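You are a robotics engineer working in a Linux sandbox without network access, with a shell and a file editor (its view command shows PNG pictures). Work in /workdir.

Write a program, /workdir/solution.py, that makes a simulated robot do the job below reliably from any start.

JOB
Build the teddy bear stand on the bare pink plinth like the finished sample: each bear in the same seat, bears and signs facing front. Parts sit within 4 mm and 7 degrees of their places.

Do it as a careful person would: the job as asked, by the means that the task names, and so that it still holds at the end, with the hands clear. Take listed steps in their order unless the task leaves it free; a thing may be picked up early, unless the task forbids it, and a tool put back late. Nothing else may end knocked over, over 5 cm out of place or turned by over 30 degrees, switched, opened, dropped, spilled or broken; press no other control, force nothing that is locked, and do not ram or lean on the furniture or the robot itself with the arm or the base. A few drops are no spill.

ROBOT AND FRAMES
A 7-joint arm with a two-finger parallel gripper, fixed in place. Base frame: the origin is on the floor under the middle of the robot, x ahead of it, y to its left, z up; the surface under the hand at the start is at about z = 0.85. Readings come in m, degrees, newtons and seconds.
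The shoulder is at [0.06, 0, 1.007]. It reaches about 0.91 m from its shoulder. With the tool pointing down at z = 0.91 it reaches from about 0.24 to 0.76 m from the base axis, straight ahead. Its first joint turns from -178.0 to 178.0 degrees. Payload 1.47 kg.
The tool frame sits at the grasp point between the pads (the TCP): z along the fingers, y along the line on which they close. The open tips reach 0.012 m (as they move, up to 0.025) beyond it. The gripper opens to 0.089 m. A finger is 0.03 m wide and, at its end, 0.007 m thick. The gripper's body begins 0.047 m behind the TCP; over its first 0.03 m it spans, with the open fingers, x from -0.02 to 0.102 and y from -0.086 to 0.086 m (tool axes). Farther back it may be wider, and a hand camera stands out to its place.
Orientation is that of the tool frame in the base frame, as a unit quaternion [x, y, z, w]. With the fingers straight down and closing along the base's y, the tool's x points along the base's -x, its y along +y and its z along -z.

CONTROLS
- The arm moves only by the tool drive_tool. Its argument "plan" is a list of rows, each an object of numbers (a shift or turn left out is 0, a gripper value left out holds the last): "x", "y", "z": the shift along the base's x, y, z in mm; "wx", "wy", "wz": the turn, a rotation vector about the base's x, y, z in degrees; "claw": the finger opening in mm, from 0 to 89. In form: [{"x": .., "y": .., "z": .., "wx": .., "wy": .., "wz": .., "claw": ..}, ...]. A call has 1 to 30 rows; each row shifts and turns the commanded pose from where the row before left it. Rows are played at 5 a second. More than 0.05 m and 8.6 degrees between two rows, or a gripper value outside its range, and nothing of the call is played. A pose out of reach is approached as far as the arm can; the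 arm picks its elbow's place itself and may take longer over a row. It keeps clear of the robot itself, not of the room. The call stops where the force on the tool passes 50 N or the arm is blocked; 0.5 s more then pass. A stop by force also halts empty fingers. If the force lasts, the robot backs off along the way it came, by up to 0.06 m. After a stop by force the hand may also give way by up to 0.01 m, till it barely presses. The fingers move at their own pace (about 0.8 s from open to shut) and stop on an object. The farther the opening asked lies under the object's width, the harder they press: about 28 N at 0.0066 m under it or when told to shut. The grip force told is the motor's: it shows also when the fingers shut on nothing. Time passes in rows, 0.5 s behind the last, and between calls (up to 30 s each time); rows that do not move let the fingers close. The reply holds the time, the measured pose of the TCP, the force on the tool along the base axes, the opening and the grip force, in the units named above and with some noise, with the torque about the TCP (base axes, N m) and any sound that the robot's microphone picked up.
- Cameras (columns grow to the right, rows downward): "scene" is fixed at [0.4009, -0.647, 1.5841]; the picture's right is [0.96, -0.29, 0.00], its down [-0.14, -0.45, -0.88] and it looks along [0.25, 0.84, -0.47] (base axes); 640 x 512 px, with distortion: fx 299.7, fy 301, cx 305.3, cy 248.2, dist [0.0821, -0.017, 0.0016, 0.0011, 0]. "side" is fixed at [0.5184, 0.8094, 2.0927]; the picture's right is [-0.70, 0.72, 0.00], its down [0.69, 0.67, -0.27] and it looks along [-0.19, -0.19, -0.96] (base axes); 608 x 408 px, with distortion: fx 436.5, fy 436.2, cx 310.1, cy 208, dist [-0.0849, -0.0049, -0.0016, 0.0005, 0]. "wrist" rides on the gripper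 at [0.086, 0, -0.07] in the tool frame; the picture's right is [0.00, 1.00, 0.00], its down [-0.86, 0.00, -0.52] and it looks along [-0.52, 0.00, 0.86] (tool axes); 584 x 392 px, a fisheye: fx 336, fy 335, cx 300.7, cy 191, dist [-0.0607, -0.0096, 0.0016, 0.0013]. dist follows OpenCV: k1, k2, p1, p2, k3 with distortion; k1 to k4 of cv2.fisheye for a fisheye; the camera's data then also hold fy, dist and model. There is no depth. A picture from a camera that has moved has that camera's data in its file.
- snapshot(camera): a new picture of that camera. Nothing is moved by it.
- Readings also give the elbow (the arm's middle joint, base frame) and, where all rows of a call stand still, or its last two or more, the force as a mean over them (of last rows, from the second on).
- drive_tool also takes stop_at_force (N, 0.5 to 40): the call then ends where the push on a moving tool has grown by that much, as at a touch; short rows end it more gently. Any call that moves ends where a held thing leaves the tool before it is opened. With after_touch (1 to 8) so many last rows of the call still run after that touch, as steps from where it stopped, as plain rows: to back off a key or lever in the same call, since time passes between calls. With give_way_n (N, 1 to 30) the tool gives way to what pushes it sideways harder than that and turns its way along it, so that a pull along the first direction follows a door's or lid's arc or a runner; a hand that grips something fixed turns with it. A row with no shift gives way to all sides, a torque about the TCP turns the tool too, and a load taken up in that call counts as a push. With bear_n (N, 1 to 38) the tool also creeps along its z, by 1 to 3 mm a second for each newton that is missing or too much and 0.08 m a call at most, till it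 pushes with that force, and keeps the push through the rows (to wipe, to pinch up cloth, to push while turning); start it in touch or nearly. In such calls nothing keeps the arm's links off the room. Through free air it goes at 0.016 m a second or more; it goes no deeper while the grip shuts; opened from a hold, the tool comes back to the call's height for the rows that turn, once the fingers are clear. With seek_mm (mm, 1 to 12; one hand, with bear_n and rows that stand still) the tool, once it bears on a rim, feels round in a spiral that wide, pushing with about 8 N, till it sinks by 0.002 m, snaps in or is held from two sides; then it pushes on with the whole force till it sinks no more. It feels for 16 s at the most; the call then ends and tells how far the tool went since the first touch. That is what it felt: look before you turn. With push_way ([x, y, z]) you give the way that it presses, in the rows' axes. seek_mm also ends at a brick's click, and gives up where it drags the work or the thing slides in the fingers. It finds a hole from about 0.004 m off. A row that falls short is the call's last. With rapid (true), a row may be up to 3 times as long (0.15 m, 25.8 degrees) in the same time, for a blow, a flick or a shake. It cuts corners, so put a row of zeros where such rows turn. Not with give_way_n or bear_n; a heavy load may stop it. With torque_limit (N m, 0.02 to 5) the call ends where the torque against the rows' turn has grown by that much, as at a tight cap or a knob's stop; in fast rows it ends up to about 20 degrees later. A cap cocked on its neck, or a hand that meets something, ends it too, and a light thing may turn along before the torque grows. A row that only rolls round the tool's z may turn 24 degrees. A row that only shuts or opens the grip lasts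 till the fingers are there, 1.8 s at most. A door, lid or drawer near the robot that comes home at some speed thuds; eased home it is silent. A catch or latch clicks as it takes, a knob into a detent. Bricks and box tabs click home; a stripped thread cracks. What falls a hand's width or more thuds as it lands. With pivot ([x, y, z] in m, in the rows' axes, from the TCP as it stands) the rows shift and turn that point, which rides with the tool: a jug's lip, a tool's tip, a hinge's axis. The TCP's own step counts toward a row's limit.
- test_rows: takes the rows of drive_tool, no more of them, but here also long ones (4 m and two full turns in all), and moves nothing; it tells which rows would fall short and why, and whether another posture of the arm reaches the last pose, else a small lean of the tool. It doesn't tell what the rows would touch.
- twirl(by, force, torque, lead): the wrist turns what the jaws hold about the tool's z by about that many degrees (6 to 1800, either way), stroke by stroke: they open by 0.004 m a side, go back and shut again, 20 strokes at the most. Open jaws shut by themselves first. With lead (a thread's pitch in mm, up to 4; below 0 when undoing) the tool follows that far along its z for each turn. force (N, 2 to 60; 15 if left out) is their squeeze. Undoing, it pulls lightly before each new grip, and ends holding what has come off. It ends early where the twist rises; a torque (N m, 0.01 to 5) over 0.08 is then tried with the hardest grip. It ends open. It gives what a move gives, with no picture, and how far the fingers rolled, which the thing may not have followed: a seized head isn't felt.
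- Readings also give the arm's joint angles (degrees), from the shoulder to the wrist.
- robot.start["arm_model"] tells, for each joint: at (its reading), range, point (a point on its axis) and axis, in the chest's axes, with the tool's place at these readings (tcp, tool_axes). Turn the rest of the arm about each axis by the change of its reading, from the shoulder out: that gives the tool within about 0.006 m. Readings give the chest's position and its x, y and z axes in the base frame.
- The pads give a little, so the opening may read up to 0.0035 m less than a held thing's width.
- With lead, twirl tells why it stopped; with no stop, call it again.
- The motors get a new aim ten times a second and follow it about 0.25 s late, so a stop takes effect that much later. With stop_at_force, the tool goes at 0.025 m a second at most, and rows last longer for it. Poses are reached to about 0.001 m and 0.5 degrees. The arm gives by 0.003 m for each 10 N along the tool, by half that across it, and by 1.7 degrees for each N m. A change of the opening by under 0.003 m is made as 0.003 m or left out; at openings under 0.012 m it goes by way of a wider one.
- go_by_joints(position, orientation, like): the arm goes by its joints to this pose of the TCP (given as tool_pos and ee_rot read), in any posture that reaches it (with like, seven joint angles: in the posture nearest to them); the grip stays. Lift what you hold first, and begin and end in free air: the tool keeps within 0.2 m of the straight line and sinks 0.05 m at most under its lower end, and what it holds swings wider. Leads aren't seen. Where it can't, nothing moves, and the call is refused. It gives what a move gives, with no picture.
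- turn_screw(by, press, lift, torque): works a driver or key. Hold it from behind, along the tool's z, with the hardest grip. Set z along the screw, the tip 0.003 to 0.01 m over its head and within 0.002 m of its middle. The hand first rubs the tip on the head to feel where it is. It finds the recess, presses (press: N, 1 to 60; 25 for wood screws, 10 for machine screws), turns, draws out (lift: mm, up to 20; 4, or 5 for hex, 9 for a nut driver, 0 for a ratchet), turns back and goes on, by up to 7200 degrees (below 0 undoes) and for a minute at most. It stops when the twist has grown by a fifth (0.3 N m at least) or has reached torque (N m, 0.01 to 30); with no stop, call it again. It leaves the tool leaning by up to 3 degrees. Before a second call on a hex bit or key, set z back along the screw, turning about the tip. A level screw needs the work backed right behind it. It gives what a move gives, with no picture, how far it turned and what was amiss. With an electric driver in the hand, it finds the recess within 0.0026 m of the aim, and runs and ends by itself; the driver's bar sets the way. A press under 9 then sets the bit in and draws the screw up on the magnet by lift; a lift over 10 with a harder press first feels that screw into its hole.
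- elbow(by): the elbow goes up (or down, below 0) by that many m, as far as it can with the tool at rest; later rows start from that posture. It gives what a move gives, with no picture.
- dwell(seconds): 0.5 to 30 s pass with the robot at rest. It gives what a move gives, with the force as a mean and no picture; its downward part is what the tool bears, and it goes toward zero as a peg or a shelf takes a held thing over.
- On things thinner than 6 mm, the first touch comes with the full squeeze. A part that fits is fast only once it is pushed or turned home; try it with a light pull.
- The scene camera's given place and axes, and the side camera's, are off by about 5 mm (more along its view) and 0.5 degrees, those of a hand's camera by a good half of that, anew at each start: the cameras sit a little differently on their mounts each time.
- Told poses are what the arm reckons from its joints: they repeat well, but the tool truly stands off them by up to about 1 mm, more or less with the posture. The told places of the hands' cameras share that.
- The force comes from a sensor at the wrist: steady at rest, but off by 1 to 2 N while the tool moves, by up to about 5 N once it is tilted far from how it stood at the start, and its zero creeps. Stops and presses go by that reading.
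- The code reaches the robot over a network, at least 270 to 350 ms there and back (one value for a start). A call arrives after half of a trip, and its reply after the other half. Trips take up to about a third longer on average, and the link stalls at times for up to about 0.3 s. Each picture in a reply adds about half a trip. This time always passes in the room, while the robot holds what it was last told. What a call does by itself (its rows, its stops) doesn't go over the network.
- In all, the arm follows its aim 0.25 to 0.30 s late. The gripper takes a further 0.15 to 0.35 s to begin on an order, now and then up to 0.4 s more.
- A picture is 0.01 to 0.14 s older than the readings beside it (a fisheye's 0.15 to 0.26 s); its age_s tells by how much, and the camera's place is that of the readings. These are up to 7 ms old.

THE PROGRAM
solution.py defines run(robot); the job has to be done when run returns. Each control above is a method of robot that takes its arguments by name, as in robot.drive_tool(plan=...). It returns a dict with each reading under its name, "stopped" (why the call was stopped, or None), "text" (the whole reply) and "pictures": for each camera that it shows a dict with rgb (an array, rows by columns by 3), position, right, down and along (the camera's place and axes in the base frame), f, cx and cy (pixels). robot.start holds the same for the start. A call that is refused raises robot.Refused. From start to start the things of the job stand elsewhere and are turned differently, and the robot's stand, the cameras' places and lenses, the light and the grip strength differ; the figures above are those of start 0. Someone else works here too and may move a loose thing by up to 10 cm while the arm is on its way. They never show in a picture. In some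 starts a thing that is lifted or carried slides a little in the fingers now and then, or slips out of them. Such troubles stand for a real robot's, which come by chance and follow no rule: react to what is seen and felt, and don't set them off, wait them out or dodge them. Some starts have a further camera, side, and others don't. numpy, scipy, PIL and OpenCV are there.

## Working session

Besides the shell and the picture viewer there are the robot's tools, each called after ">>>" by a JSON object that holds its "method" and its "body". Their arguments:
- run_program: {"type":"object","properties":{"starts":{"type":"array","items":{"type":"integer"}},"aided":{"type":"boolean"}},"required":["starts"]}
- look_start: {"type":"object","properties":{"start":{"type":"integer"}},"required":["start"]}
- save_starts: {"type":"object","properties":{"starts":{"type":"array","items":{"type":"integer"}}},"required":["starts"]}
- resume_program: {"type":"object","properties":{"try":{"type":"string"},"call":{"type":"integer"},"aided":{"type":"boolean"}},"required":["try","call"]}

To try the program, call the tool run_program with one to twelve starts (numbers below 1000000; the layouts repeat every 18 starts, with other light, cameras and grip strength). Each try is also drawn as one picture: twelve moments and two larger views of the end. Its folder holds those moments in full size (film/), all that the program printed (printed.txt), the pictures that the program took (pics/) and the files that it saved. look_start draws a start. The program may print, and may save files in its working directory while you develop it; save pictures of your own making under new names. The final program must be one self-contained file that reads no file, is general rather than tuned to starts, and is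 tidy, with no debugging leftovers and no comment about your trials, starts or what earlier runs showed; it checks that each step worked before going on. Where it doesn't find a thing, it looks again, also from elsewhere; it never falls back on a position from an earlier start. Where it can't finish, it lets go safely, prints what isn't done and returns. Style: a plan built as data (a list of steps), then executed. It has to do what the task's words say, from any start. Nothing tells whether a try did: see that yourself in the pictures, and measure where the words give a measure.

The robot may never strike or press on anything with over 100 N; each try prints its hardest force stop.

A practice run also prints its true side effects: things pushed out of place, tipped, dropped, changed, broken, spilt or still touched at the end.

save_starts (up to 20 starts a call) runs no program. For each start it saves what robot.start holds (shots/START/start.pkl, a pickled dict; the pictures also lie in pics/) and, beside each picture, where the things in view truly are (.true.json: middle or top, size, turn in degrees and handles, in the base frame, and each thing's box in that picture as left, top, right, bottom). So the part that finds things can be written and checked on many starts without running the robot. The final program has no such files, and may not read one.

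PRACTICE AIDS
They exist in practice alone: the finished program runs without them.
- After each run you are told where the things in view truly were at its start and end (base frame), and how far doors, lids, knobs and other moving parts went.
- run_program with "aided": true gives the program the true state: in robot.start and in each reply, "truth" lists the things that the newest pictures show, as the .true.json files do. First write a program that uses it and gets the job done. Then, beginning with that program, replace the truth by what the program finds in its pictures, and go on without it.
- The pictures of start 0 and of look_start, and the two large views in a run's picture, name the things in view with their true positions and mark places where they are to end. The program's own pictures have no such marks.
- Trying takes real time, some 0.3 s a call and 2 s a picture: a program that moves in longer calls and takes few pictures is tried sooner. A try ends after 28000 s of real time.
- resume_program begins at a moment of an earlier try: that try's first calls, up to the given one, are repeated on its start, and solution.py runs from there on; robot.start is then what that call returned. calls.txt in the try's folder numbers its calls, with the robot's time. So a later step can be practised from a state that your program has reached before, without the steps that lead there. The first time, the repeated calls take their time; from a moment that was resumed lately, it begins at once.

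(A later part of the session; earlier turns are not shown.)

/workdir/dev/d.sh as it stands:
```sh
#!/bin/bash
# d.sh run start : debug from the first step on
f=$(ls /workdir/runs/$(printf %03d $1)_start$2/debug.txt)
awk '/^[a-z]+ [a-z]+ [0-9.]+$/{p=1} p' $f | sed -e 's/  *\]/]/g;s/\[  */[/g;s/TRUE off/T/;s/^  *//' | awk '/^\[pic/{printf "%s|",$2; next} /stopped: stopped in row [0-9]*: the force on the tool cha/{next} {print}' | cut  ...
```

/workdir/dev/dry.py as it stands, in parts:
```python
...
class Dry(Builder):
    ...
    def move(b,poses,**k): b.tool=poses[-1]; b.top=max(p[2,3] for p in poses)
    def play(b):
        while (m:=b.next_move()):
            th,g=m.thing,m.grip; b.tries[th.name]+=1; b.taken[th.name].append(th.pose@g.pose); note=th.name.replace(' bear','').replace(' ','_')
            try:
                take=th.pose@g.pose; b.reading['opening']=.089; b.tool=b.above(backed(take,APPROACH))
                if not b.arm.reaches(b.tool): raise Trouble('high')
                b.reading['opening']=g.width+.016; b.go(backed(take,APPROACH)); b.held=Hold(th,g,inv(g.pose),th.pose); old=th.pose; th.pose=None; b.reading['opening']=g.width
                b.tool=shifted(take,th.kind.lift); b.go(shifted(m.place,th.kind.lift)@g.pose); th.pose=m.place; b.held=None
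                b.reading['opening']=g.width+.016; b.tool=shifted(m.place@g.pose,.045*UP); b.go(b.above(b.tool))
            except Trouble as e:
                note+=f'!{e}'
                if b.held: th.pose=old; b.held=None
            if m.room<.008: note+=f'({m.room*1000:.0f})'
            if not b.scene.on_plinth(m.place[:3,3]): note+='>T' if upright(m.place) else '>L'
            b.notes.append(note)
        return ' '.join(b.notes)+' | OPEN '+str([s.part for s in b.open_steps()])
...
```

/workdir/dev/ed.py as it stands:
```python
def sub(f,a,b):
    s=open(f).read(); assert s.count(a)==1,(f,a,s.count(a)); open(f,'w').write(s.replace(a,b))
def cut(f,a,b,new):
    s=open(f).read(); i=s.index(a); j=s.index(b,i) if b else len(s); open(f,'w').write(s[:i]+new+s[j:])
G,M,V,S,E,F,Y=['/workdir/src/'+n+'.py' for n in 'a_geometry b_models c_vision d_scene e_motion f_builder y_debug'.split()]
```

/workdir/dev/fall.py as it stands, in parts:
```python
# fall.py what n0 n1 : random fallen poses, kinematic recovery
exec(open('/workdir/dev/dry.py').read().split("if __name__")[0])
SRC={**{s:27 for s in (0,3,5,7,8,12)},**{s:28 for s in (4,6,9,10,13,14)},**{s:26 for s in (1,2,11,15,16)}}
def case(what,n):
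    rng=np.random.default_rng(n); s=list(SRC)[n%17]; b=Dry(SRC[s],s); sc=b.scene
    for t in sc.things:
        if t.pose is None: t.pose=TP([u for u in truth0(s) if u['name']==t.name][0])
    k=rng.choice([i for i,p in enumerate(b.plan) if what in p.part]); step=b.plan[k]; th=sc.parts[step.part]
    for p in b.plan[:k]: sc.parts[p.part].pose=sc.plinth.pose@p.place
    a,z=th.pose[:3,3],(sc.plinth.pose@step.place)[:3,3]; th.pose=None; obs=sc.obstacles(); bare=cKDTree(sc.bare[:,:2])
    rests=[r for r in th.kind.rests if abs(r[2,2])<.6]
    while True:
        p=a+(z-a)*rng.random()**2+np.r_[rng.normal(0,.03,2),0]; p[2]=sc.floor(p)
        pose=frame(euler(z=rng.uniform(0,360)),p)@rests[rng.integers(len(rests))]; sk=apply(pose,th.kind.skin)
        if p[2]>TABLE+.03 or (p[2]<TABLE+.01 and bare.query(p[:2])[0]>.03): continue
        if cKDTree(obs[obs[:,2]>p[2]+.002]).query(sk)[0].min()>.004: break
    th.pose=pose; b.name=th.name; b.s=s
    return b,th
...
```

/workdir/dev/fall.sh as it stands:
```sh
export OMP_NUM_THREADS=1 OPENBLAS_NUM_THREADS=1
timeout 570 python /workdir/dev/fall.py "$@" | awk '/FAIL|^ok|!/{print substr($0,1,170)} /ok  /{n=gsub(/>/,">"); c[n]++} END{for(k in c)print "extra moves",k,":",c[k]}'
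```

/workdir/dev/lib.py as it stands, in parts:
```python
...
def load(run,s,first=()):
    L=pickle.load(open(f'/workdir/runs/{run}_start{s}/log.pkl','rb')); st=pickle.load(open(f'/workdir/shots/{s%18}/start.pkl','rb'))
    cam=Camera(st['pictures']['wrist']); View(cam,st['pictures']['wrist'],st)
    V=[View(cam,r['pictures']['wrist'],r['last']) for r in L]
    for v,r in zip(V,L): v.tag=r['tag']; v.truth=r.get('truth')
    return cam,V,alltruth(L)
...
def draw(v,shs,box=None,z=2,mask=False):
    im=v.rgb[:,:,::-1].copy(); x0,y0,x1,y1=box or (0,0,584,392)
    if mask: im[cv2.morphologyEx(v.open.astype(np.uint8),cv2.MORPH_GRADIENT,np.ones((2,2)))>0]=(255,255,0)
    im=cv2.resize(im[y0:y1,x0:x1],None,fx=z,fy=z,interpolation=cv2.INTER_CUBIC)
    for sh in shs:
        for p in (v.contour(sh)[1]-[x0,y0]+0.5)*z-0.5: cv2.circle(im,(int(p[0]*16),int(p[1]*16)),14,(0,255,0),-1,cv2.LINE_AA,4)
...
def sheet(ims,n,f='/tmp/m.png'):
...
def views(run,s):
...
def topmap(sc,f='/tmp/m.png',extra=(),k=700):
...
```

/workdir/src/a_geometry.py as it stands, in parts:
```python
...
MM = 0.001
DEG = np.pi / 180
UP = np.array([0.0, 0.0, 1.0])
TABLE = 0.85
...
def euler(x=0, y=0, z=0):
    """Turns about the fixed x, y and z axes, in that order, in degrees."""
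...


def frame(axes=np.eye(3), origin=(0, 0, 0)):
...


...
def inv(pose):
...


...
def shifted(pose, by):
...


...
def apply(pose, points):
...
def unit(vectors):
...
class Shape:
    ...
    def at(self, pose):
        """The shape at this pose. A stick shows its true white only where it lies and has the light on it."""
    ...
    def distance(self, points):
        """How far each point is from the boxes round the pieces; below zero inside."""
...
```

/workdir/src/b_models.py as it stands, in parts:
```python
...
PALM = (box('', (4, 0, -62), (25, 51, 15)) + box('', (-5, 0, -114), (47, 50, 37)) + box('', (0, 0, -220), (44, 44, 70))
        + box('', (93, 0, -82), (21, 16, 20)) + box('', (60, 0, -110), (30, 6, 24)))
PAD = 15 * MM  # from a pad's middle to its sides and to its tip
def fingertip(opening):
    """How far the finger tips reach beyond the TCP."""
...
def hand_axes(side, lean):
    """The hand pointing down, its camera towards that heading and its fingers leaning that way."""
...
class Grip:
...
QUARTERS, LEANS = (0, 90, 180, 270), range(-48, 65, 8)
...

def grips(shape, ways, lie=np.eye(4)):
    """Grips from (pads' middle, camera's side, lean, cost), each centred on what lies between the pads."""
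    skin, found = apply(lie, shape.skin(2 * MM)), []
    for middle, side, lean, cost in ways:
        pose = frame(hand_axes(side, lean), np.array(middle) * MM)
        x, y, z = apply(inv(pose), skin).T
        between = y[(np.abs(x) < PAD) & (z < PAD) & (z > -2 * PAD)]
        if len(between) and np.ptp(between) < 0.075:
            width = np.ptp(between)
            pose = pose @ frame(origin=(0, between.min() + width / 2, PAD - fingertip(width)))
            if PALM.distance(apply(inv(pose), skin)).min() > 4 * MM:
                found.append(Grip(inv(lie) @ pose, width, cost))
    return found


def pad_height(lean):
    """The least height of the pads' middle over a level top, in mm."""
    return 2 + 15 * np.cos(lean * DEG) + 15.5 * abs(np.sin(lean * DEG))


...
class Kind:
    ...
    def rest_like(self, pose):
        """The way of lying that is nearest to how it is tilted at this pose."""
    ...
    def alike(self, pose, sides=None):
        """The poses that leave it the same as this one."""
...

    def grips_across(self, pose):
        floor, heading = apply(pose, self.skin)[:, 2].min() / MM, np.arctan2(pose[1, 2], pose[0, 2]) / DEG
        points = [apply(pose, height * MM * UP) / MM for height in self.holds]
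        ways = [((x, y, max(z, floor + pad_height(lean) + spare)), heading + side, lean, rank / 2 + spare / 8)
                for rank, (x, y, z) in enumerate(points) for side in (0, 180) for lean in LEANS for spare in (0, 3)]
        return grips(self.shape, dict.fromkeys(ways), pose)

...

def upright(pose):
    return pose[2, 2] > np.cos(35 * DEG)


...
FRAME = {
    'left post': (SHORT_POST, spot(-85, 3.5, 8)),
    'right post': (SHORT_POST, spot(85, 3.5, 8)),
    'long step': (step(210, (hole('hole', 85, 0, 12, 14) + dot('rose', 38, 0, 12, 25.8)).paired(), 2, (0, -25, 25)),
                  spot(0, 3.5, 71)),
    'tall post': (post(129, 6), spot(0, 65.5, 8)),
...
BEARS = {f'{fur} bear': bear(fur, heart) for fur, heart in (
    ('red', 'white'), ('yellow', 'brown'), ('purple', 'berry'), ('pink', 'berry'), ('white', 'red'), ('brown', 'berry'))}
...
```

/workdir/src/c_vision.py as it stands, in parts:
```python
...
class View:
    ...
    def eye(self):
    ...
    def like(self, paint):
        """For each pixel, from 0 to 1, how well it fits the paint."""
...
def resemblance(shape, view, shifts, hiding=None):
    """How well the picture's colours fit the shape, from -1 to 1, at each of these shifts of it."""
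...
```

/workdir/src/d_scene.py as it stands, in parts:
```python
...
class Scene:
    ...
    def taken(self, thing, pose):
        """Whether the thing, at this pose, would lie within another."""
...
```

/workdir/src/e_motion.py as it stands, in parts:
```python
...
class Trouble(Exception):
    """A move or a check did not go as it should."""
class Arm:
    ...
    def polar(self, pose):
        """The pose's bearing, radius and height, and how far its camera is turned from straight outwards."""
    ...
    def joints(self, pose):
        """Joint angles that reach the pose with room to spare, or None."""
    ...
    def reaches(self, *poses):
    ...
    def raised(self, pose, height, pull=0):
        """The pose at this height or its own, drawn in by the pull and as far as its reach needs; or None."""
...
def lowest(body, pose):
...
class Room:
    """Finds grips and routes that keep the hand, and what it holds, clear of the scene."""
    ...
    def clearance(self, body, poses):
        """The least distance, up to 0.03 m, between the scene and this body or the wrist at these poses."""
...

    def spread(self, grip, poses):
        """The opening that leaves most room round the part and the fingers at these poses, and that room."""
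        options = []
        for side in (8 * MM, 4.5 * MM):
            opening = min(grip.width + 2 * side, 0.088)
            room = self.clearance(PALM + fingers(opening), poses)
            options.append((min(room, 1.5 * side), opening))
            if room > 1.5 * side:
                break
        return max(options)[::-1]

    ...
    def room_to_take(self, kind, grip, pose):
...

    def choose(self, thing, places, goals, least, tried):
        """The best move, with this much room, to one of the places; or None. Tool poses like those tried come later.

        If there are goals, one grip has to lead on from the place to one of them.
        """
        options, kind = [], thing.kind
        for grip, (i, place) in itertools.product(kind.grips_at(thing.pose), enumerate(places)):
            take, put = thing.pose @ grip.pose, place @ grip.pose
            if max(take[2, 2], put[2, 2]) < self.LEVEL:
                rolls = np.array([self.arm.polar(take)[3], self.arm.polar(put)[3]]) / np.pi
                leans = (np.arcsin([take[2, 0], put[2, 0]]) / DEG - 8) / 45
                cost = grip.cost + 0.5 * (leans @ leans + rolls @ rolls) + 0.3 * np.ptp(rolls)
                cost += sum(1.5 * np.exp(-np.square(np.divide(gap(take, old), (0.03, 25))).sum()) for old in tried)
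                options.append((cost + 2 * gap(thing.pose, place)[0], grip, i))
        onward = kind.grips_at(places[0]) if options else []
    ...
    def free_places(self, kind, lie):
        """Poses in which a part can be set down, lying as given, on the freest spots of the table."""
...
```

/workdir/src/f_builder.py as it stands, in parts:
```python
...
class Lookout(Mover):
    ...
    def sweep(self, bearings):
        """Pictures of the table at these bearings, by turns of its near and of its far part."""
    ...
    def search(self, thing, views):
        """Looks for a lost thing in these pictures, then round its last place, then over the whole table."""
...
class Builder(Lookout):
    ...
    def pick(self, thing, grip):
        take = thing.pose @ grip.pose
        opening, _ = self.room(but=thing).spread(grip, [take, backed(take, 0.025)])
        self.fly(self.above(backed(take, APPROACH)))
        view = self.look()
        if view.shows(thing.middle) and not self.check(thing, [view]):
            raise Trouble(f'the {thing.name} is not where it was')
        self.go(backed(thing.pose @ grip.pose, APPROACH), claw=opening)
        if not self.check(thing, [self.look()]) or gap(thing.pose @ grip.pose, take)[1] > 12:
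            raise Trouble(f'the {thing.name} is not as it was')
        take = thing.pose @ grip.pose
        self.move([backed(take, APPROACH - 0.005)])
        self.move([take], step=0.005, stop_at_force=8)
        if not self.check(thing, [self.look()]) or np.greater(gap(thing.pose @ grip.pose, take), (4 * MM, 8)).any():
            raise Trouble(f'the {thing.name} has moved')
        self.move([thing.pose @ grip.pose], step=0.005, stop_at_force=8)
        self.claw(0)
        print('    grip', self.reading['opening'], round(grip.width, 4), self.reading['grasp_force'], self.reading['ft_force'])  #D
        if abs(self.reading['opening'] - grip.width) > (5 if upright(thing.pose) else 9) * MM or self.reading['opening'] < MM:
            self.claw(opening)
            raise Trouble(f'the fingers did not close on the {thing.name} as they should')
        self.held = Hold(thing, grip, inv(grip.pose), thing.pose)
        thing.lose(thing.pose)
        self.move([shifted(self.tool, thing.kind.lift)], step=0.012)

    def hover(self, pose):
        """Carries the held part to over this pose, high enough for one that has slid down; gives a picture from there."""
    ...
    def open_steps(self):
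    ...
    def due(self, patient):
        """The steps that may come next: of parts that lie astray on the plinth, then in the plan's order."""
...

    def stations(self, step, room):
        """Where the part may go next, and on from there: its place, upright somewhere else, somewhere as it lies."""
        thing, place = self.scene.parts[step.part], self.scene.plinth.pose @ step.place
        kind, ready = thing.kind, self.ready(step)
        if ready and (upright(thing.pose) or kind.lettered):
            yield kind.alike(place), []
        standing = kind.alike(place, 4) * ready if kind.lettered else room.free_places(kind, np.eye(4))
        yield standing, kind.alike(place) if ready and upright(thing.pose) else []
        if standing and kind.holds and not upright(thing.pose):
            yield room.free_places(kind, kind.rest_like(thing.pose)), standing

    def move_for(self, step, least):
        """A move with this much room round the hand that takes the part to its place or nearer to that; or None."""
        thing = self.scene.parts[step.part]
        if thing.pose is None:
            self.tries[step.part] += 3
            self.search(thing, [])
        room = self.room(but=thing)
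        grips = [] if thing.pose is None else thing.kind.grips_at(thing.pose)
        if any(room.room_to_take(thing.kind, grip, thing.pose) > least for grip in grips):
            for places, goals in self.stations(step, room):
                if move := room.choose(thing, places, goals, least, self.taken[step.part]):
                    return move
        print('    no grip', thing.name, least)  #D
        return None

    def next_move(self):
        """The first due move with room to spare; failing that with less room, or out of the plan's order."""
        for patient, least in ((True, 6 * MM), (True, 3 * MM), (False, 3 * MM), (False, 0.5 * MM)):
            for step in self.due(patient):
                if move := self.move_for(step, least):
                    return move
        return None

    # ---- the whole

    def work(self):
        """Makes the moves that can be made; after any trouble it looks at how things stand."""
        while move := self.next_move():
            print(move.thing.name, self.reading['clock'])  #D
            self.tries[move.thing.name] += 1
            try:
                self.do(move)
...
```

View /tmp/m.png

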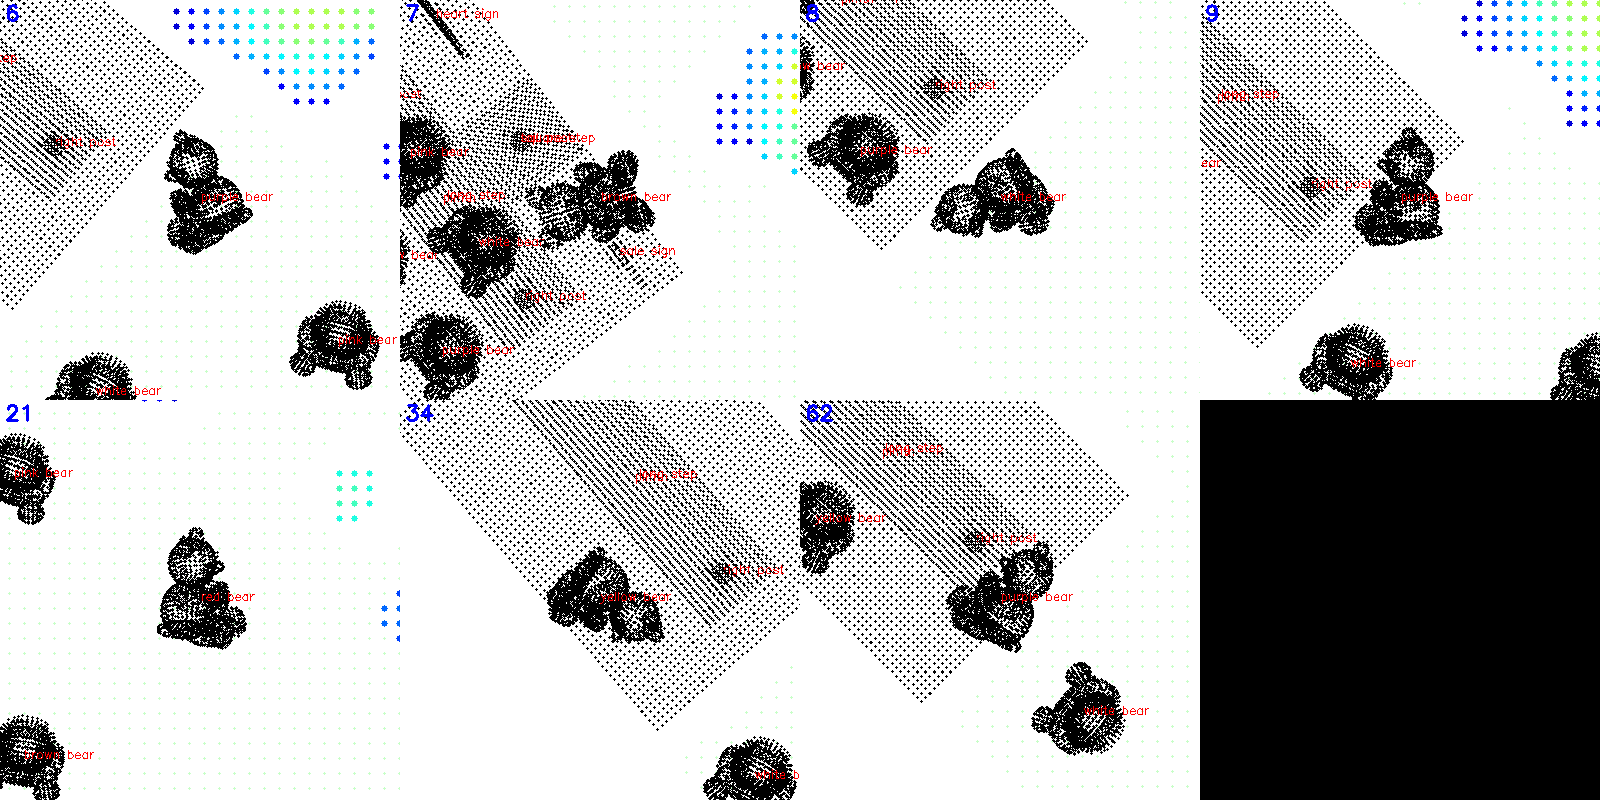

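```bash
cd /workdir && sh dev/d.sh 28 10 | awk '/^39[0-9]\||^38[89]\|/{p=1} /^43[0-9]\|/{p=0} p' | grep -v '^[a-z]* [a-z]* \[' | head -50; sh dev/d.sh 28 4 | awk '/^(120|121)\|/{p=1} /^185\|/{p=0} p' | grep -v '^[0-9|]*[a-z]* [a-z]* \[' | head -60
```

```text
388|held 0.16 0.76 | 0.16 0.74 [-0.   0.3 -0.2] [-0.   0.1 -0.1] T [0.2 -2.9 -1.1] yaw -42.5 tilt 91
389|held 0.15 0.74 | 0.15 0.80 [-0.   0.3 -0.2] [-0.   0.1 -0.2] T [0.2 -2.9 -1.1] yaw -39.9 tilt 91
seated 10.2 [0.1, 0.6, 1.0]
seated 10.6 [0.1, 0.5, 0.8]
seated 10.5 [0.2, 0.5, 1.0]
seated 10.6 [0.4, 0.3, 0.9]
seated 10.7 [0.3, 0.5, 1.0]
seated 10.3 [0.2, 0.4, 0.9]
seated 10.2 [0.3, 0.6, 1.2]
seated 10.3 [0.2, 0.5, 1.1]
390|391|392|plinth 0.64 [-0.3 -0.2 -0.] 0.14
check heart sign 0.53 0.57 moved 1.0 mm 0.3 deg T [-0.   0.   0.3] yaw -0.4 tilt 0
found tall post 0.49 0.84 T [0.7 -0.4  0.1] yaw 0.8 tilt 90
no grip left post 0.006
no grip sale sign 0.006
no grip left post 0.003
no grip sale sign 0.003
no grip left post 0.003
grip tall post 3.27 [0.012 0.009] lean [-24, 66] w 0.0202 roll [37, 24] [-0.02  0.57  0.85] True
tall post 2490.3
393|route 0.0 1.13 0.01
394|check tall post 0.13 0.65 moved 0.2 mm 0.0 deg T [1.  -0.5  0.1] yaw 0.8 tilt 90
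tall post: the tall post is not as it was
395|396|397|plinth 0.65 [-0.3 -0.2  0.] 0.13
check tall post 0.5 0.84 moved 0.0 mm 0.0 deg T [0.7 -0.5  0.1] yaw 0.9 tilt 90
check heart sign 0.56 0.56 moved 0.2 mm 0.3 deg T [-0.1  0.1  0.4] yaw -0.1 tilt 0
no grip left post 0.006
no grip sale sign 0.006
no grip left post 0.003
no grip sale sign 0.003
no grip left post 0.003
grip tall post 4.77 [0.012 0.009] lean [-24, 66] w 0.0202 roll [37, 24] [-0.02  0.57  0.85] True
tall post 2532.6
398|route 0.0 1.131 0.01
399|check tall post 0.11 0.62 moved 0.6 mm 0.0 deg T [0.7 0.1 0.1] yaw 0.8 tilt 90
tall post: the tall post is not as it was
400|401|402|plinth 0.64 [-0.2 -0.1  0.3] 0.14
check tall post 0.49 0.83 moved 0.1 mm 0.0 deg T [0.7 -0.3  0.2] yaw 1.1 tilt 90
check heart sign 0.55 0.55 moved 0.1 mm 0.4 deg T [0.  0.1 0.4] yaw 0.4 tilt 0
no grip left post 0.006
no grip sale sign 0.006
no grip left post 0.003
no grip sale sign 0.003
no grip left post 0.003
grip tall post 6.27 [0.012 0.009] lean [-24, 66] w 0.0202 roll [37, 24] [-0.02  0.57  0.85] True
tall post 2576.3
403|route 0.0 1.13 0.01
404|check tall post 0.15 0.65 moved 0.7 mm 0.0 deg T [1.  0.3 0.1] yaw 1.0 tilt 90
tall post: the tall post is not as it was
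405|406|407|plinth 0.63 [-0.2 -0.2 -0.] 0.14
121|check pink bear 0.38 0.59 moved 0.3 mm 0.2 deg T [0.1 -0.2 -0.1] yaw -0.1 tilt 97
122|check pink bear 0.41 0.73 moved 0.8 mm 0.1 deg T [0.3 -0.9 -0.2] yaw -0.2 tilt 97
123|check pink bear 0.17 0.7 moved 0.6 mm 0.1 deg T [-0.2 -1.2 -0.2] yaw -0.1 tilt 97
grip 0.0367 0.0373 26.6 [-0.5, 0.5, -0.2]
[call 391 stopped: stopped in row 14: the held thing left the to]
[call 391 ['heard: thud']]
pink bear: stopped in row 14: the held thing left the tool; the commanded pose is now the measured one
124|125|126|check purple bear 0.49 0.59 moved 0.4 mm 0.1 deg T [0.3  0.1 -0.4] yaw 0.5 tilt 0
check white bear 0.41 0.52 moved 0.7 mm 0.3 deg T [0.1  1.  -0.6] yaw 0.1 tilt 0
found pink bear 0.45 0.59 T [-0.5 -0.7 -1.9] yaw 0.6 tilt 98
grip pink bear 0.46 [0.012 0.012] lean [8, 10] w 0.0381 roll [-17, -24] [0.514 0.145 0.876] False
pink bear 1084.0
157|check pink bear 0.46 0.47 moved 1.5 mm 0.8 deg T [-1.1  0.1 -1.9] yaw -0.2 tilt 98
158|check pink bear 0.49 0.71 moved 0.9 mm 0.8 deg T [-1.9 -0.1 -1.8] yaw -1.1 tilt 98
159|check pink bear 0.22 0.67 moved 0.8 mm 0.0 deg T [-2.7  0.1 -1.7] yaw -1.1 tilt 98
grip 0.0375 0.0381 27.4 [-1.1, 0.1, 0.6]
160|held 0.07 0.63 | 0.12 0.71 [-2.2  0.2 -0.1] [-0.2  0.   0.4] T [-2.2  0.7 -1.8] yaw 1.2 tilt 97
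161|held 0.17 0.66 | 0.15 0.76 [-2.2  0.1 -0.1] [-0.3  0.   0.8] T [-2.8  0.3 -1.8] yaw 0.8 tilt 96
seated -1.4 [-1.0, -0.2, -0.3]
162|check pink bear 0.34 0.52 moved 8.2 mm 6.5 deg T [-1.6  0.4 -0.4] yaw -5.9 tilt 98
grip pink bear 1.43 [0.012 0.012] lean [-32, 65] w 0.0365 roll [-30, -24] [0.61 0.15 0.85] True
pink bear 1146.0
163|route 0.0 1.13 0.01
164|check pink bear 0.28 0.53 moved 1.1 mm 0.5 deg T [-0.6  0.  -0.4] yaw -6.4 tilt 98
165|check pink bear 0.16 0.45 moved 2.9 mm 2.1 deg T [-2.8  1.  -0.4] yaw -8.5 tilt 98
pink bear: the pink bear has moved
166|167|168|check pink bear 0.44 0.36 moved 3.7 mm 6.0 deg T [-1.   0.3 -0.3] yaw -0.4 tilt 98
check white bear 0.4 0.47 moved 0.8 mm 0.3 deg T [-0.5  0.5 -0.6] yaw 0.4 tilt 0
check brown bear 0.59 0.76 moved 0.1 mm 0.3 deg T [0.5  0.7 -0.7] yaw 0.1 tilt 0
check pink bear 0.44 0.36 moved 3.7 mm 6.0 deg T [-1.   0.3 -0.3] yaw -0.4 tilt 98
found pink bear 0.46 0.57 T [-0.8  0.1 -0.3] yaw -0.5 tilt 98
grip pink bear 3.33 [0.012 0.012] lean [-34, 65] w 0.0597 roll [-24, 115] [0.51 0.24 0.85] True
pink bear 1277.2
181|route 0.0 1.13 0.01
182|check pink bear 0.35 0.63 moved 1.1 mm 1.5 deg T [-1.6  0.  -0.2] yaw -2.0 tilt 98
183|check pink bear 0.19 0.72 moved 0.7 mm 0.2 deg T [-1.2 -0.3  0.3] yaw -1.8 tilt 98
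grip 0.0605 0.0597 26.6 [-0.5, 0.9, 2.6]
[call 582 stopped: stopped in row 20: the held thing left the to]
pink bear: stopped in row 20: the held thing left the tool; the commanded pose is now the measured one
184|185|186|check white bear 0.43 0.52 moved 0.4 mm 1.0 deg T [-0.3  0.8 -0.8] yaw 1.4 tilt 0
check brown bear 0.5 0.68 moved 0.3 mm 0.2 deg T [0.7  0.5 -0.8] yaw 0.3 tilt 0
found pink bear 0.47 0.56 T [-0.8  0.6 -0.8] yaw 0.0 tilt 97
no grip pink bear 0.006
grip white bear 0.57 [0.012 0.012] lean [0, 0] w 0.0423 roll [38, -3] [0.343 0.361 0.933] True
white bear 1647.7
226|check white bear 0.43 0.52 moved 0.3 mm 1.0 deg T [-0.2  0.9 -0.8] yaw 0.4 tilt 0
227|check white bear 0.41 0.65 moved 1.4 mm 0.2 deg T [-0.6 -0.4 -0.7] yaw 0.2 tilt 0
228|check white bear 0.25 0.78 moved 0.5 mm 0.5 deg T [-0.5  0.  -0.4] yaw -0.3 tilt 0
grip 0.0431 0.0423 26.3 [-1.3, 0.2, 0.4]
229|held 0.31 0.91 | 0.31 0.90 [-0.1  0.3 -0.1] [-0.1  0.   0.] T [0.2 0.2 0.6] yaw 0.1 tilt 1
230|held 0.32 0.89 | 0.33 0.90 [-0.   0.3 -0.1] [-0.2  0.1  0.1] T [0.2 0.2 0.7] yaw 0.0 tilt 1
231|held 0.27 0.91 | 0.28 0.90 [-0.2  0.3 -0.1] [-0.2  0.   0.1] T [-0.2 -0.2 -0.] yaw 0.0 tilt 1
seated 0.1 [-1.1, 0.6, 1.1]
232|check white bear 0.35 0.89 moved 0.4 mm 0.6 deg T [-0.1  0.1 -0.] yaw -0.2 tilt 0
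no grip pink bear 0.006
grip sale sign 1.34 [0.012 0.012] lean [8, 8] w 0.004 roll [47, 94] [0.435 0.373 0.858] True
sale sign 1686.4
233|check sale sign 0.25 0.81 moved 1.1 mm 0.7 deg T [-0.3 -0.2 -0.3] yaw -0.0 tilt 0
234|check sale sign 0.56 0.91 moved 0.1 mm 0.6 deg T [-0.2 -0.1 -0.3] yaw 0.6 tilt 0
235|check sale sign 0.53 0.98 moved 0.6 mm 0.4 deg T [0.2 -0.6 -0.3] yaw 0.2 tilt 0
```

```bash
cd /workdir && export OMP_NUM_THREADS=1 OPENBLAS_NUM_THREADS=1 && cat > /tmp/p.py <<'EOF'
exec(open('/workdir/dev/lib.py').read())
cam,V,L=views(28,10); S=pickle.load(open('runs/028_start10/states.pkl','rb')); x=[x for x in S if x['call']<=V[394].call][-1]; cam.mount=x['mount']
sh=FRAME['tall post'][0].shape.at(x['poses']['tall post'][0]); ims=[draw(V[394],[sh],z=1),cv2.cvtColor((V[394].like('red')*255).astype(np.uint8),cv2.COLOR_GRAY2BGR)]
print(resemblance(sh,V[394],np.zeros((1,3))))
cam,V,L=views(28,4); S=pickle.load(open('runs/028_start4/states.pkl','rb')); x=[x for x in S if x['call']<=V[165].call][-1]; cam.mount=x['mount']
sh=BEARS['pink bear'].shape.at(x['poses']['pink bear'][0]); ims+=[draw(V[165],[sh],z=1),cv2.cvtColor((V[165].like('pink')*255).astype(np.uint8),cv2.COLOR_GRAY2BGR)]
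sheet(ims,2)
EOF
python /tmp/p.py
```

```text
[0.106]
```

View /tmp/m.png

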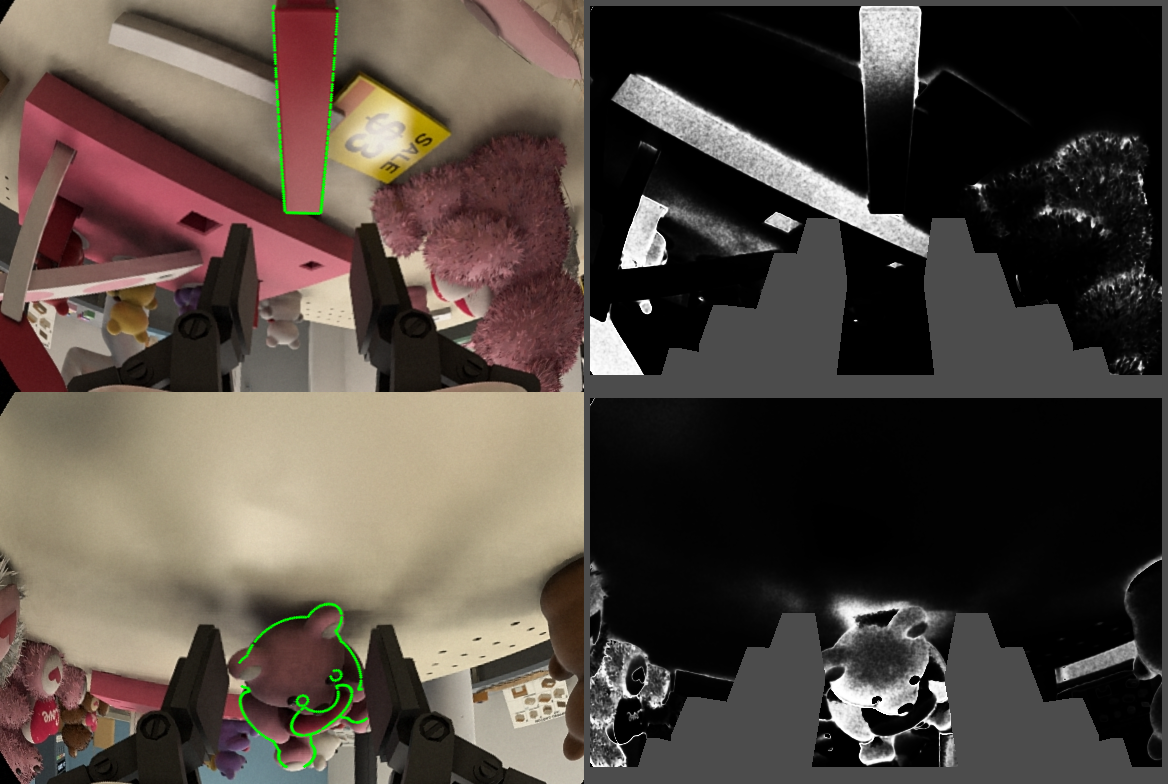

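```bash
cd /workdir && cat > /tmp/e.py <<'EOF'
exec(open('/workdir/dev/ed.py').read())
cut(M,'def grips(shape','def pad_height','''def grips(shape, ways, lie=np.eye(4), sound=lambda points: True):
    """Grips from (pads' middle, camera's side, lean, cost), each centred on what lies between the pads."""
    skin, found = apply(lie, shape.skin(2 * MM)), []
    for middle, side, lean, cost in ways:
        pose = frame(hand_axes(side, lean), np.array(middle) * MM)
        points = apply(inv(pose), skin)
        between = points[(np.abs(points[:, 0]) < PAD) & (points[:, 2] < PAD) & (points[:, 2] > -2 * PAD)]
        if len(between) and (width := np.ptp(between[:, 1])) < 0.076 and sound(between):
            pose = pose @ frame(origin=(0, between[:, 1].min() + width / 2, PAD - fingertip(width)))
            if PALM.distance(apply(inv(pose), skin)).min() > 4 * MM:
                found.append(Grip(inv(lie) @ pose, width, cost))
    return found


def opposed(points):
    """Whether the pads would meet these points opposite each other, and not with their rims on a slope."""
    x, y, z = points.T
    inner = y[(np.abs(x) < PAD - 4 * MM) & (z < PAD - 4 * MM)]
    across = points[y > y.max() - 1.5 * MM].mean(0) - points[y < y.min() + 1.5 * MM].mean(0)
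    return len(inner) > 0 and np.ptp(inner) > np.ptp(y) - 3.5 * MM and unit(across)[1] > np.cos(22 * DEG)


''')
cut(M,'    def grips_across(','def upright(','''    def ways_at(self, pose, heights, sides, leans, spares):
        """Ways to take it as it lies: at these of its heights, from these sides, this far over the lowest grip."""
        floor, heading = apply(pose, self.skin)[:, 2].min() / MM, np.arctan2(pose[1, 2], pose[0, 2]) / DEG
        points = [apply(pose, height * MM * UP) / MM for height in heights]
        return dict.fromkeys(((x, y, max(z, floor + pad_height(lean) + spare)), heading + side, lean, rank / 2 + spare / 8)
                             for rank, (x, y, z) in enumerate(points) for side in sides for lean in leans for spare in spares)

    def grips_at(self, pose):
        """Its grips at this pose. If it has fallen over they go across it, as it lies and as it would lie flat."""
        if upright(pose) or not self.holds:
            return self.grips
        flat = self.rest_like(pose)
        return [grip for lie in [pose] + [flat] * int(flat[2, :3] @ pose[2, :3] < np.cos(6 * DEG))
                for grip in grips(self.shape, self.ways_at(lie, self.holds, (0, 180), LEANS, (0, 3)), lie)]

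    def makeshifts(self, pose):
        """Further grips, from any side, that will do to get it out of a corner where it has fallen."""
        heights = sorted(np.arange(12, self.skin[:, 2].max() / MM - 10, 12.5), key=lambda h: abs(h * MM - self.middle[2]))
        return grips(self.shape, self.ways_at(pose, heights, range(0, 360, 30), (-24, 0, 24, 48), (0, 8)), pose, opposed)


''')
sub(E,'def choose(self, thing, places, goals, least, tried):','def choose(self, thing, ways, places, goals, least, tried):')
sub(E,'itertools.product(kind.grips_at(thing.pose), enumerate(places))','itertools.product(ways, enumerate(places))')
cut(F,'    def stations(','    # ---- the whole','''    def stations(self, step, room):
        """Where the part may go next, and on from there: its place, upright somewhere else, somewhere as it lies."""
        thing, place = self.scene.parts[step.part], self.scene.plinth.pose @ step.place
        kind, ready = thing.kind, self.ready(step)
        if ready and (upright(thing.pose) or kind.lettered):
            yield kind.alike(place), []
        standing = kind.alike(place, 4) * ready if kind.lettered else room.free_places(kind, np.eye(4))
        yield standing, kind.alike(place) if ready and upright(thing.pose) else []
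        if standing and kind.holds and not upright(thing.pose):
            yield room.free_places(kind, kind.rest_like(thing.pose)), standing

    def move_for(self, step, least, anyhow):
        """A move with this much room round the hand that takes the part to its place or nearer to that; or None."""
        thing = self.scene.parts[step.part]
        if thing.pose is None:
            self.tries[step.part] += 3
            self.search(thing, [])
        if thing.pose is None or (anyhow and (upright(thing.pose) or not thing.kind.holds)):
            return None
        room, kind = self.room(but=thing), thing.kind
        ways = [grip for grip in (kind.makeshifts if anyhow else kind.grips_at)(thing.pose)
                if room.room_to_take(kind, grip, thing.pose) > least]
        for places, goals in self.stations(step, room) if ways else ():
            if places and not (anyhow and upright(places[0])):
                if move := room.choose(thing, ways, places, goals, least, self.taken[step.part]):
                    return move
        print('    no grip', thing.name, least, anyhow, len(ways))  #D
        return None

    def next_move(self):
        """The first due move with room to spare; failing that with less, by any grip or out of the plan's order."""
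        for patient, least, anyhow in ((True, 6, False), (True, 3, False), (True, 3, True),
                                       (False, 3, False), (False, 0.5, False), (False, 0.5, True)):
            for step in self.due(patient):
                if move := self.move_for(step, least * MM, anyhow):
                    return move
        return None

''')
EOF
python /tmp/e.py; sh dev/fall.sh bear 0 102
```

```text
7 L6 FAIL brown bear r0.62 z0.025 up[ 0.   1.  -0.2]   13s
96 L14 FAIL white bear r0.58 z0.025 up[ 0.   1.  -0.2] heart_sign tall_post square_step brown  27s
101 L16 FAIL red bear r0.84 z0.000 up[ 0.1 -1.  -0.1] purple pink white tall_post square_step sale_sign heart_sign brown  14s
ok 99 of 102 mean 6.7 s
extra moves 1 : 35
extra moves 2 : 62
extra moves 3 : 2
```

```bash
cd /workdir && sh dev/fall.sh post 0 51
```

```text
7 L6 FAIL tall post r0.64 z0.025 up[-1.  0.  0.] sale_sign tall_post(6)>L tall_post>L tall_post!high>T tall_post!high>T tall_post!high>T tall_post!high>T tall_post!high>T
12 L1 FAIL right post r0.51 z0.026 up[-1.  0.  0.] sale_sign heart_sign yellow red purple tall_post square_step brown  70s
13 L2 FAIL tall post r0.48 z0.026 up[-1.  0.  0.] tall_post!there is no clear way(6)>L tall_post!there is no clear way(6)>L tall_post!there is no clear way(6)>L tall_post
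34 L0 FAIL left post r0.60 z0.025 up[-1.  0.  0.] right_post sale_sign heart_sign yellow red purple tall_post square_step brown  70s
extra moves 1 : 13
extra moves 2 : 27
extra moves 3 : 1
```

```bash
cd /workdir && sed -i 's/rests=\[r for r in th.kind.rests if abs(r\[2,2\])<.6\]/rests=[r for r in th.kind.rests if (r[2,2]>.9 if "step" in what else abs(r[2,2])<(.1 if "sign" in what else .6))]/' dev/fall.py && sh dev/fall.sh sign 0 51; sh dev/fall.sh step 0 34
```

```text
4 L8 ok   heart sign r0.68 z0.024 up[0. 1. 0.] heart_sign!there is no clear way heart_sign  3s
5 L12 ok   heart sign r0.72 z0.024 up[0. 1. 0.] brown heart_sign!there is no clear way(5) heart_sign  7s
7 L6 ok   heart sign r0.52 z0.024 up[0. 1. 0.] brown heart_sign(5)>L heart_sign!there is no clear way heart_sign  11s
11 L14 FAIL sale sign r0.76 z0.024 up[ 0. -1.  0.] sale_sign!there is no clear way(7) sale_sign!there is no clear way(7) sale_sign!there is no clear way(7) sale_sign!ther
13 L2 ok   heart sign r0.60 z0.026 up[ 0. -1.  0.] heart_sign!there is no clear way(7) heart_sign  4s
17 L0 ok   heart sign r0.62 z0.024 up[ 0. -1.  0.] heart_sign!there is no clear way(7) heart_sign  4s
19 L5 ok   heart sign r0.52 z0.026 up[0. 1. 0.] brown heart_sign(2)>L heart_sign!there is no clear way heart_sign  21s
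20 L7 ok   heart sign r0.52 z0.000 up[0. 1. 0.] heart_sign>L heart_sign!there is no clear way  3s
22 L12 ok   heart sign r0.52 z0.024 up[0. 1. 0.] brown heart_sign(5)>L heart_sign>L heart_sign!there is no clear way(7) heart_sign  12s
23 L4 FAIL sale sign r0.64 z0.025 up[ 0. -1.  0.] sale_sign!there is no clear way(7)>L sale_sign!there is no clear way(7)>L sale_sign!there is no clear way(7)>L sale_sign
26 L10 ok   heart sign r0.65 z0.024 up[0. 1. 0.] heart_sign!there is no clear way  3s
28 L14 FAIL heart sign r0.52 z0.025 up[ 0. -1.  0.] brown heart_sign!there is no clear way>L heart_sign!there is no clear way>L heart_sign!there is no clear way>L heart_s
29 L1 ok   heart sign r0.70 z0.024 up[0. 1. 0.] brown heart_sign!there is no clear way(5) heart_sign  7s
31 L11 ok   heart sign r0.56 z0.025 up[0. 1. 0.] brown heart_sign(5)>L heart_sign!there is no clear way heart_sign  16s
33 L16 ok   heart sign r0.69 z0.024 up[ 0. -1.  0.] heart_sign!there is no clear way heart_sign  5s
41 L6 ok   heart sign r0.69 z0.024 up[ 0. -1.  0.] heart_sign!there is no clear way heart_sign  4s
44 L13 ok   heart sign r0.60 z0.026 up[ 0. -1.  0.] heart_sign(6)>L heart_sign!there is no clear way heart_sign  9s
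46 L1 ok   heart sign r0.59 z0.024 up[ 0. -1.  0.] brown heart_sign(5)>L heart_sign!there is no clear way heart_sign  12s
50 L16 FAIL heart sign r0.64 z0.026 up[0. 1. 0.] heart_sign!there is no clear way>L heart_sign!there is no clear way>L heart_sign!there is no clear way>L heart_sign!there
ok 47 of 51 mean 13.0 s
extra moves 0 : 20
extra moves 1 : 26
extra moves 2 : 1
19 L5 FAIL square step r0.50 z0.026 up[0. 0. 1.] heart_sign square_step!there is no clear way(6) square_step!there is no clear way(4) square_step!there is no clear way(6)
ok 33 of 34 mean 2.0 s
extra moves 0 : 33
```

```bash
cd /workdir && export OMP_NUM_THREADS=1 OPENBLAS_NUM_THREADS=1 && cat > /tmp/p.py <<'EOF'
import sys; A=sys.argv[1:]; sys.argv=['x']
exec(open('/workdir/dev/fall.py').read())
ims=[]
old=Room.route
def route(self,start,end,body):
    try: return old(self,start,end,body)
    except Trouble:
        f=lambda p:(self.arm.polar(p)/[DEG,1,1,DEG]).round(2).tolist()+[round(np.degrees(np.arcsin(p[2,0])))]
        sys.stderr.write(f"  held {bool(b.held)} {f(start)} -> {f(end)} clear {self.clearance(body,[start]):.3f} {self.clearance(body,[end]):.3f} up {[round(self.clearance(body,[shifted(start,h*UP)])*1000) for h in np.arange(0,.2,.025)]} down {[round(self.clearance(body,[shifted(end,h*UP)])*1000) for h in np.arange(0,.2,.025)]} reach {[int(self.arm.raised(p,h) is not None) for p in (start,end) for h in (1,1.1,1.2)]}\n"); raise
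Room.route=route
for a in A:
    w,n=a.split(':'); b,th=case(w,int(n)); b.TRIES=2; sys.stderr.write(a+'\n')
    im=topmap(b.scene,k=1000); p=th.middle; c=(int((p[0]+.35)*1000),int((1-p[1])*1000)); im=cv2.copyMakeBorder(im,200,200,200,200,cv2.BORDER_CONSTANT)
    ims.append(cv2.putText(im[c[1]:c[1]+400,c[0]:c[0]+400].copy(),a,(5,20),0,.7,(255,0,0),2))
    nm=b.next_move; b.next_move=lambda: None if th.name not in [s.part for s in b.open_steps()] or b.tries[th.name]>1 else nm()
    with contextlib.redirect_stdout(io.StringIO()): b.play()
sheet(ims,4)
EOF
python /tmp/p.py sign:11 sign:23 sign:28 sign:50 sign:4 sign:26 step:19 post:13
```

```text
sign:11
  held True [76.49, 0.72, 0.94, -67.38, 56] -> [44.06, 0.56, 0.98, -89.0, -34] clear 0.012 0.015 up [12, 0, -2, 4, 4, 26, 30, 30] down [15, 30, 30, 30, 30, 30, 30, 30] reach [1, 1, 1, 1, 1, 1]
  held True [76.49, 0.72, 0.94, -67.38, 56] -> [44.06, 0.56, 0.98, -89.0, -34] clear 0.012 0.015 up [12, 0, -2, 4, 4, 26, 30, 30] down [15, 30, 30, 30, 30, 30, 30, 30] reach [1, 1, 1, 1, 1, 1]
sign:23
  held True [68.41, 0.59, 0.94, 36.73, -8] -> [30.74, 0.5, 0.91, 59.26, -8] clear 0.004 0.024 up [4, -2, 1, 0, 9, 30, 30, 30] down [24, 29, 30, 30, 30, 30, 30, 30] reach [1, 1, 1, 1, 1, 1]
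  held True [68.41, 0.59, 0.94, -143.27, 8] -> [30.74, 0.5, 0.91, -120.74, 8] clear 0.004 0.030 up [4, -2, 1, 0, 9, 30, 30, 30] down [30, 30, 30, 30, 30, 30, 30, 30] reach [1, 1, 1, 1, 1, 1]
sign:28
  held True [69.55, 0.62, 0.93, 38.52, 0] -> [22.46, 0.57, 0.9, -52.46, 0] clear 0.000 0.030 up [0, -5, -5, -5, 3, 28, 30, 30] down [30, 30, 30, 30, 30, 30, 30, 30] reach [1, 1, 1, 1, 1, 1]
  held True [69.55, 0.62, 0.93, 38.52, 0] -> [22.46, 0.57, 0.9, -52.46, 0] clear 0.000 0.030 up [0, -5, -5, -5, 3, 28, 30, 30] down [30, 30, 30, 30, 30, 30, 30, 30] reach [1, 1, 1, 1, 1, 1]
sign:50
  held True [57.26, 0.63, 0.94, 77.8, -16] -> [76.64, 0.56, 0.92, 13.36, -16] clear 0.004 0.030 up [4, -2, 0, 1, 14, 30, 30, 30] down [30, 30, 30, 30, 30, 30, 30, 30] reach [1, 1, 1, 1, 1, 1]
  held True [57.26, 0.63, 0.94, -102.2, 16] -> [77.02, 0.54, 0.92, 72.98, 16] clear 0.004 0.030 up [4, -2, 0, 1, 14, 30, 30, 30] down [30, 30, 30, 30, 30, 30, 30, 30] reach [1, 1, 1, 1, 1, 1]
sign:4
  held False [57.17, 0.57, 0.97, 79.76, -42] -> [57.17, 0.57, 1.13, 79.76, -42] clear 0.004 0.030 up [4, -3, 0, 18, 30, 30, 30, 30] down [30, 30, 30, 30, 30, 30, 30, 30] reach [1, 1, 1, 1, 1, 1]
sign:26
  held False [65.38, 0.55, 0.98, -20.42, -26] -> [65.38, 0.49, 1.13, -20.42, -26] clear 0.003 0.030 up [3, -3, -2, 17, 30, 30, 30, 30] down [30, 30, 30, 30, 30, 30, 30, 30] reach [1, 1, 1, 1, 1, 1]
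step:19
  held True [50.1, 0.5, 0.93, -28.3, -8] -> [60.23, 0.54, 1.03, -20.49, -8] clear 0.007 0.017 up [7, -6, 17, 21, 25, 30, 30, 30] down [17, 30, 30, 30, 30, 30, 30, 30] reach [1, 1, 1, 1, 1, 1]
  held True [50.1, 0.5, 0.93, 151.7, 8] -> [60.29, 0.54, 1.03, -20.56, 8] clear 0.007 0.017 up [7, -6, 17, 21, 25, 30, 30, 30] down [17, 30, 30, 30, 30, 30, 30, 30] reach [1, 1, 1, 1, 1, 1]
post:13
  held True [25.62, 0.59, 0.94, 2.17, -8] -> [-12.87, 0.5, 0.92, -47.13, -8] clear -0.008 0.030 up [-8, -9, -7, -7, 4, 28, 30, 30] down [30, 30, 30, 30, 30, 30, 30, 30] reach [1, 1, 1, 1, 1, 1]
  held True [25.62, 0.59, 0.94, 2.17, -8] -> [-12.87, 0.5, 0.92, -47.13, -8] clear -0.008 0.030 up [-8, -9, -7, -7, 4, 28, 30, 30] down [30, 30, 30, 30, 30, 30, 30, 30] reach [1, 1, 1, 1, 1, 1]
```

```bash
cd /workdir && cat > /tmp/e.py <<'EOF'
exec(open('/workdir/dev/ed.py').read())
cut(E,'    def route(','    def spread(','''    def way_out(self, pose, body):
        """The pose itself or, if something hangs over the body there, the one beside it from which it can best rise."""
        def room(aside):
            beside = shifted(pose, aside)
            way = [shifted(pose, aside / 2)] + [shifted(beside, height * UP) for height in np.arange(0, 0.13, 0.02)]
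            return self.clearance(body, way) - 0.04 * np.linalg.norm(aside) if self.arm.reaches(beside) else -1
        if room(0 * UP) > min(3 * MM, self.clearance(body, [pose]) - MM):
            return pose
        return shifted(pose, max((by * euler(z=angle)[0] for by in (0, 0.02, 0.05) for angle in range(0, 360, 30)), key=room))

    def route(self, here, there, body):
        """Up, across and down, as low as leaves room to spare."""
        best, best_cost = None, np.inf
        start, end = self.way_out(here, body), self.way_out(there, body)
        tight = min(0.01, self.clearance(body, [here, start, end, there]) - MM)
        floor = TABLE + (self.headroom if np.linalg.norm((there - here)[:2, 3]) > 0.02 else 0)
        floor += max(pose[2, 3] - lowest(body, pose) for pose in (start, end))
        level = max(floor, min(start[2, 3], end[2, 3]))
        for cost, rise, pull in sorted((rise + 1.5 * pull, rise, pull)
                                       for rise in np.arange(0, 0.3, 0.015) for pull in (0, 0.05, 0.1)):
            if cost >= best_cost:
                break
            first, last = (self.arm.raised(pose, level + rise, pull) for pose in (start, end))
            if first is None or last is None:
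                continue
            up, across, down = self.arm.sweep(start, first), self.arm.sweep(first, last), self.arm.sweep(last, end)
            room, legs = self.clearance(body, [first] + across), self.clearance(body, up + down)
            cost += 15 * max(0, 0.018 - room) + 30 * max(0, tight - legs) + (min(room, legs) < min(tight, 2 * MM))
            if cost < best_cost and self.arm.reaches(*across[::2]):
                best, best_cost = up + across + down, cost
        print('    route', round(best_cost, 3), best and round(max(p[2, 3] for p in best), 3), round(tight, 4), start is here, end is there)  #D
        if best_cost >= 1:
            raise Trouble('there is no clear way')
        return [start] * 2 + best + [there]

''')
sub(F,"        self.move([shifted(self.tool, thing.kind.lift)], step=0.012)\n\n    def hover","        self.move([shifted(self.tool, thing.kind.lift if upright(thing.last) else 6 * MM * UP)], step=0.012)\n\n    def hover")
sub('/workdir/dev/dry.py',"b.tool=shifted(take,th.kind.lift)","b.tool=shifted(take,th.kind.lift if upright(old) else .006*UP)")
EOF
python /tmp/e.py; sh dev/fall.sh sign 0 51; sh dev/fall.sh post 7,13,
```

```text
19 L5 FAIL heart sign r0.52 z0.026 up[0. 1. 0.] brown heart_sign!there is no clear way(2)>L heart_sign!there is no clear way(2)>L heart_sign!there is no clear way(2)>L he
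26 L10 ok   heart sign r0.65 z0.024 up[0. 1. 0.] heart_sign!there is no clear way  4s
28 L14 FAIL heart sign r0.52 z0.025 up[ 0. -1.  0.] brown heart_sign!there is no clear way>L heart_sign!there is no clear way>L heart_sign!there is no clear way>L heart_s
ok 49 of 51 mean 13.4 s
extra moves 0 : 21
extra moves 1 : 27
extra moves 2 : 1
7 L6 FAIL tall post r0.64 z0.025 up[-1.  0.  0.] sale_sign tall_post(6)>L tall_post>L tall_post!high>T tall_post!high>T tall_post!high>T tall_post!high>T tall_post!high>T
ok 1 of 2 mean 33.3 s
extra moves 2 : 1
```

```bash
cd /workdir && export OMP_NUM_THREADS=1 OPENBLAS_NUM_THREADS=1 && sed -i 's/return \[start\] \* 2 + best + \[there\]/return [start, *best, there]/' src/e_motion.py && cat > /tmp/p.py <<'EOF'
import sys; A=sys.argv[1:]; sys.argv=['x']
exec(open('/workdir/dev/fall.py').read())
b,th=case('post',7); b.TRIES=3
old=b.above
def above(p):
    h=old(p)
    if not b.arm.reaches(h): print((b.arm.polar(p)/[DEG,1,1,DEG]).round(2),np.degrees(np.arcsin(p[2,0])),p[2,:3],b.arm.joints(p)/DEG,file=sys.stderr)
    return h
b.above=above
nm=b.next_move; b.next_move=lambda: None if b.tries[th.name]>2 else nm()
with contextlib.redirect_stdout(io.StringIO()): b.play()
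EOF
python /tmp/p.py
```

```text
[  44.7     0.7     0.94 -164.7 ] -24.000000000000004 [-0.407  0.    -0.914] [ 43.236  30.804   0.     88.254  10.893  38.351 156.045]
```

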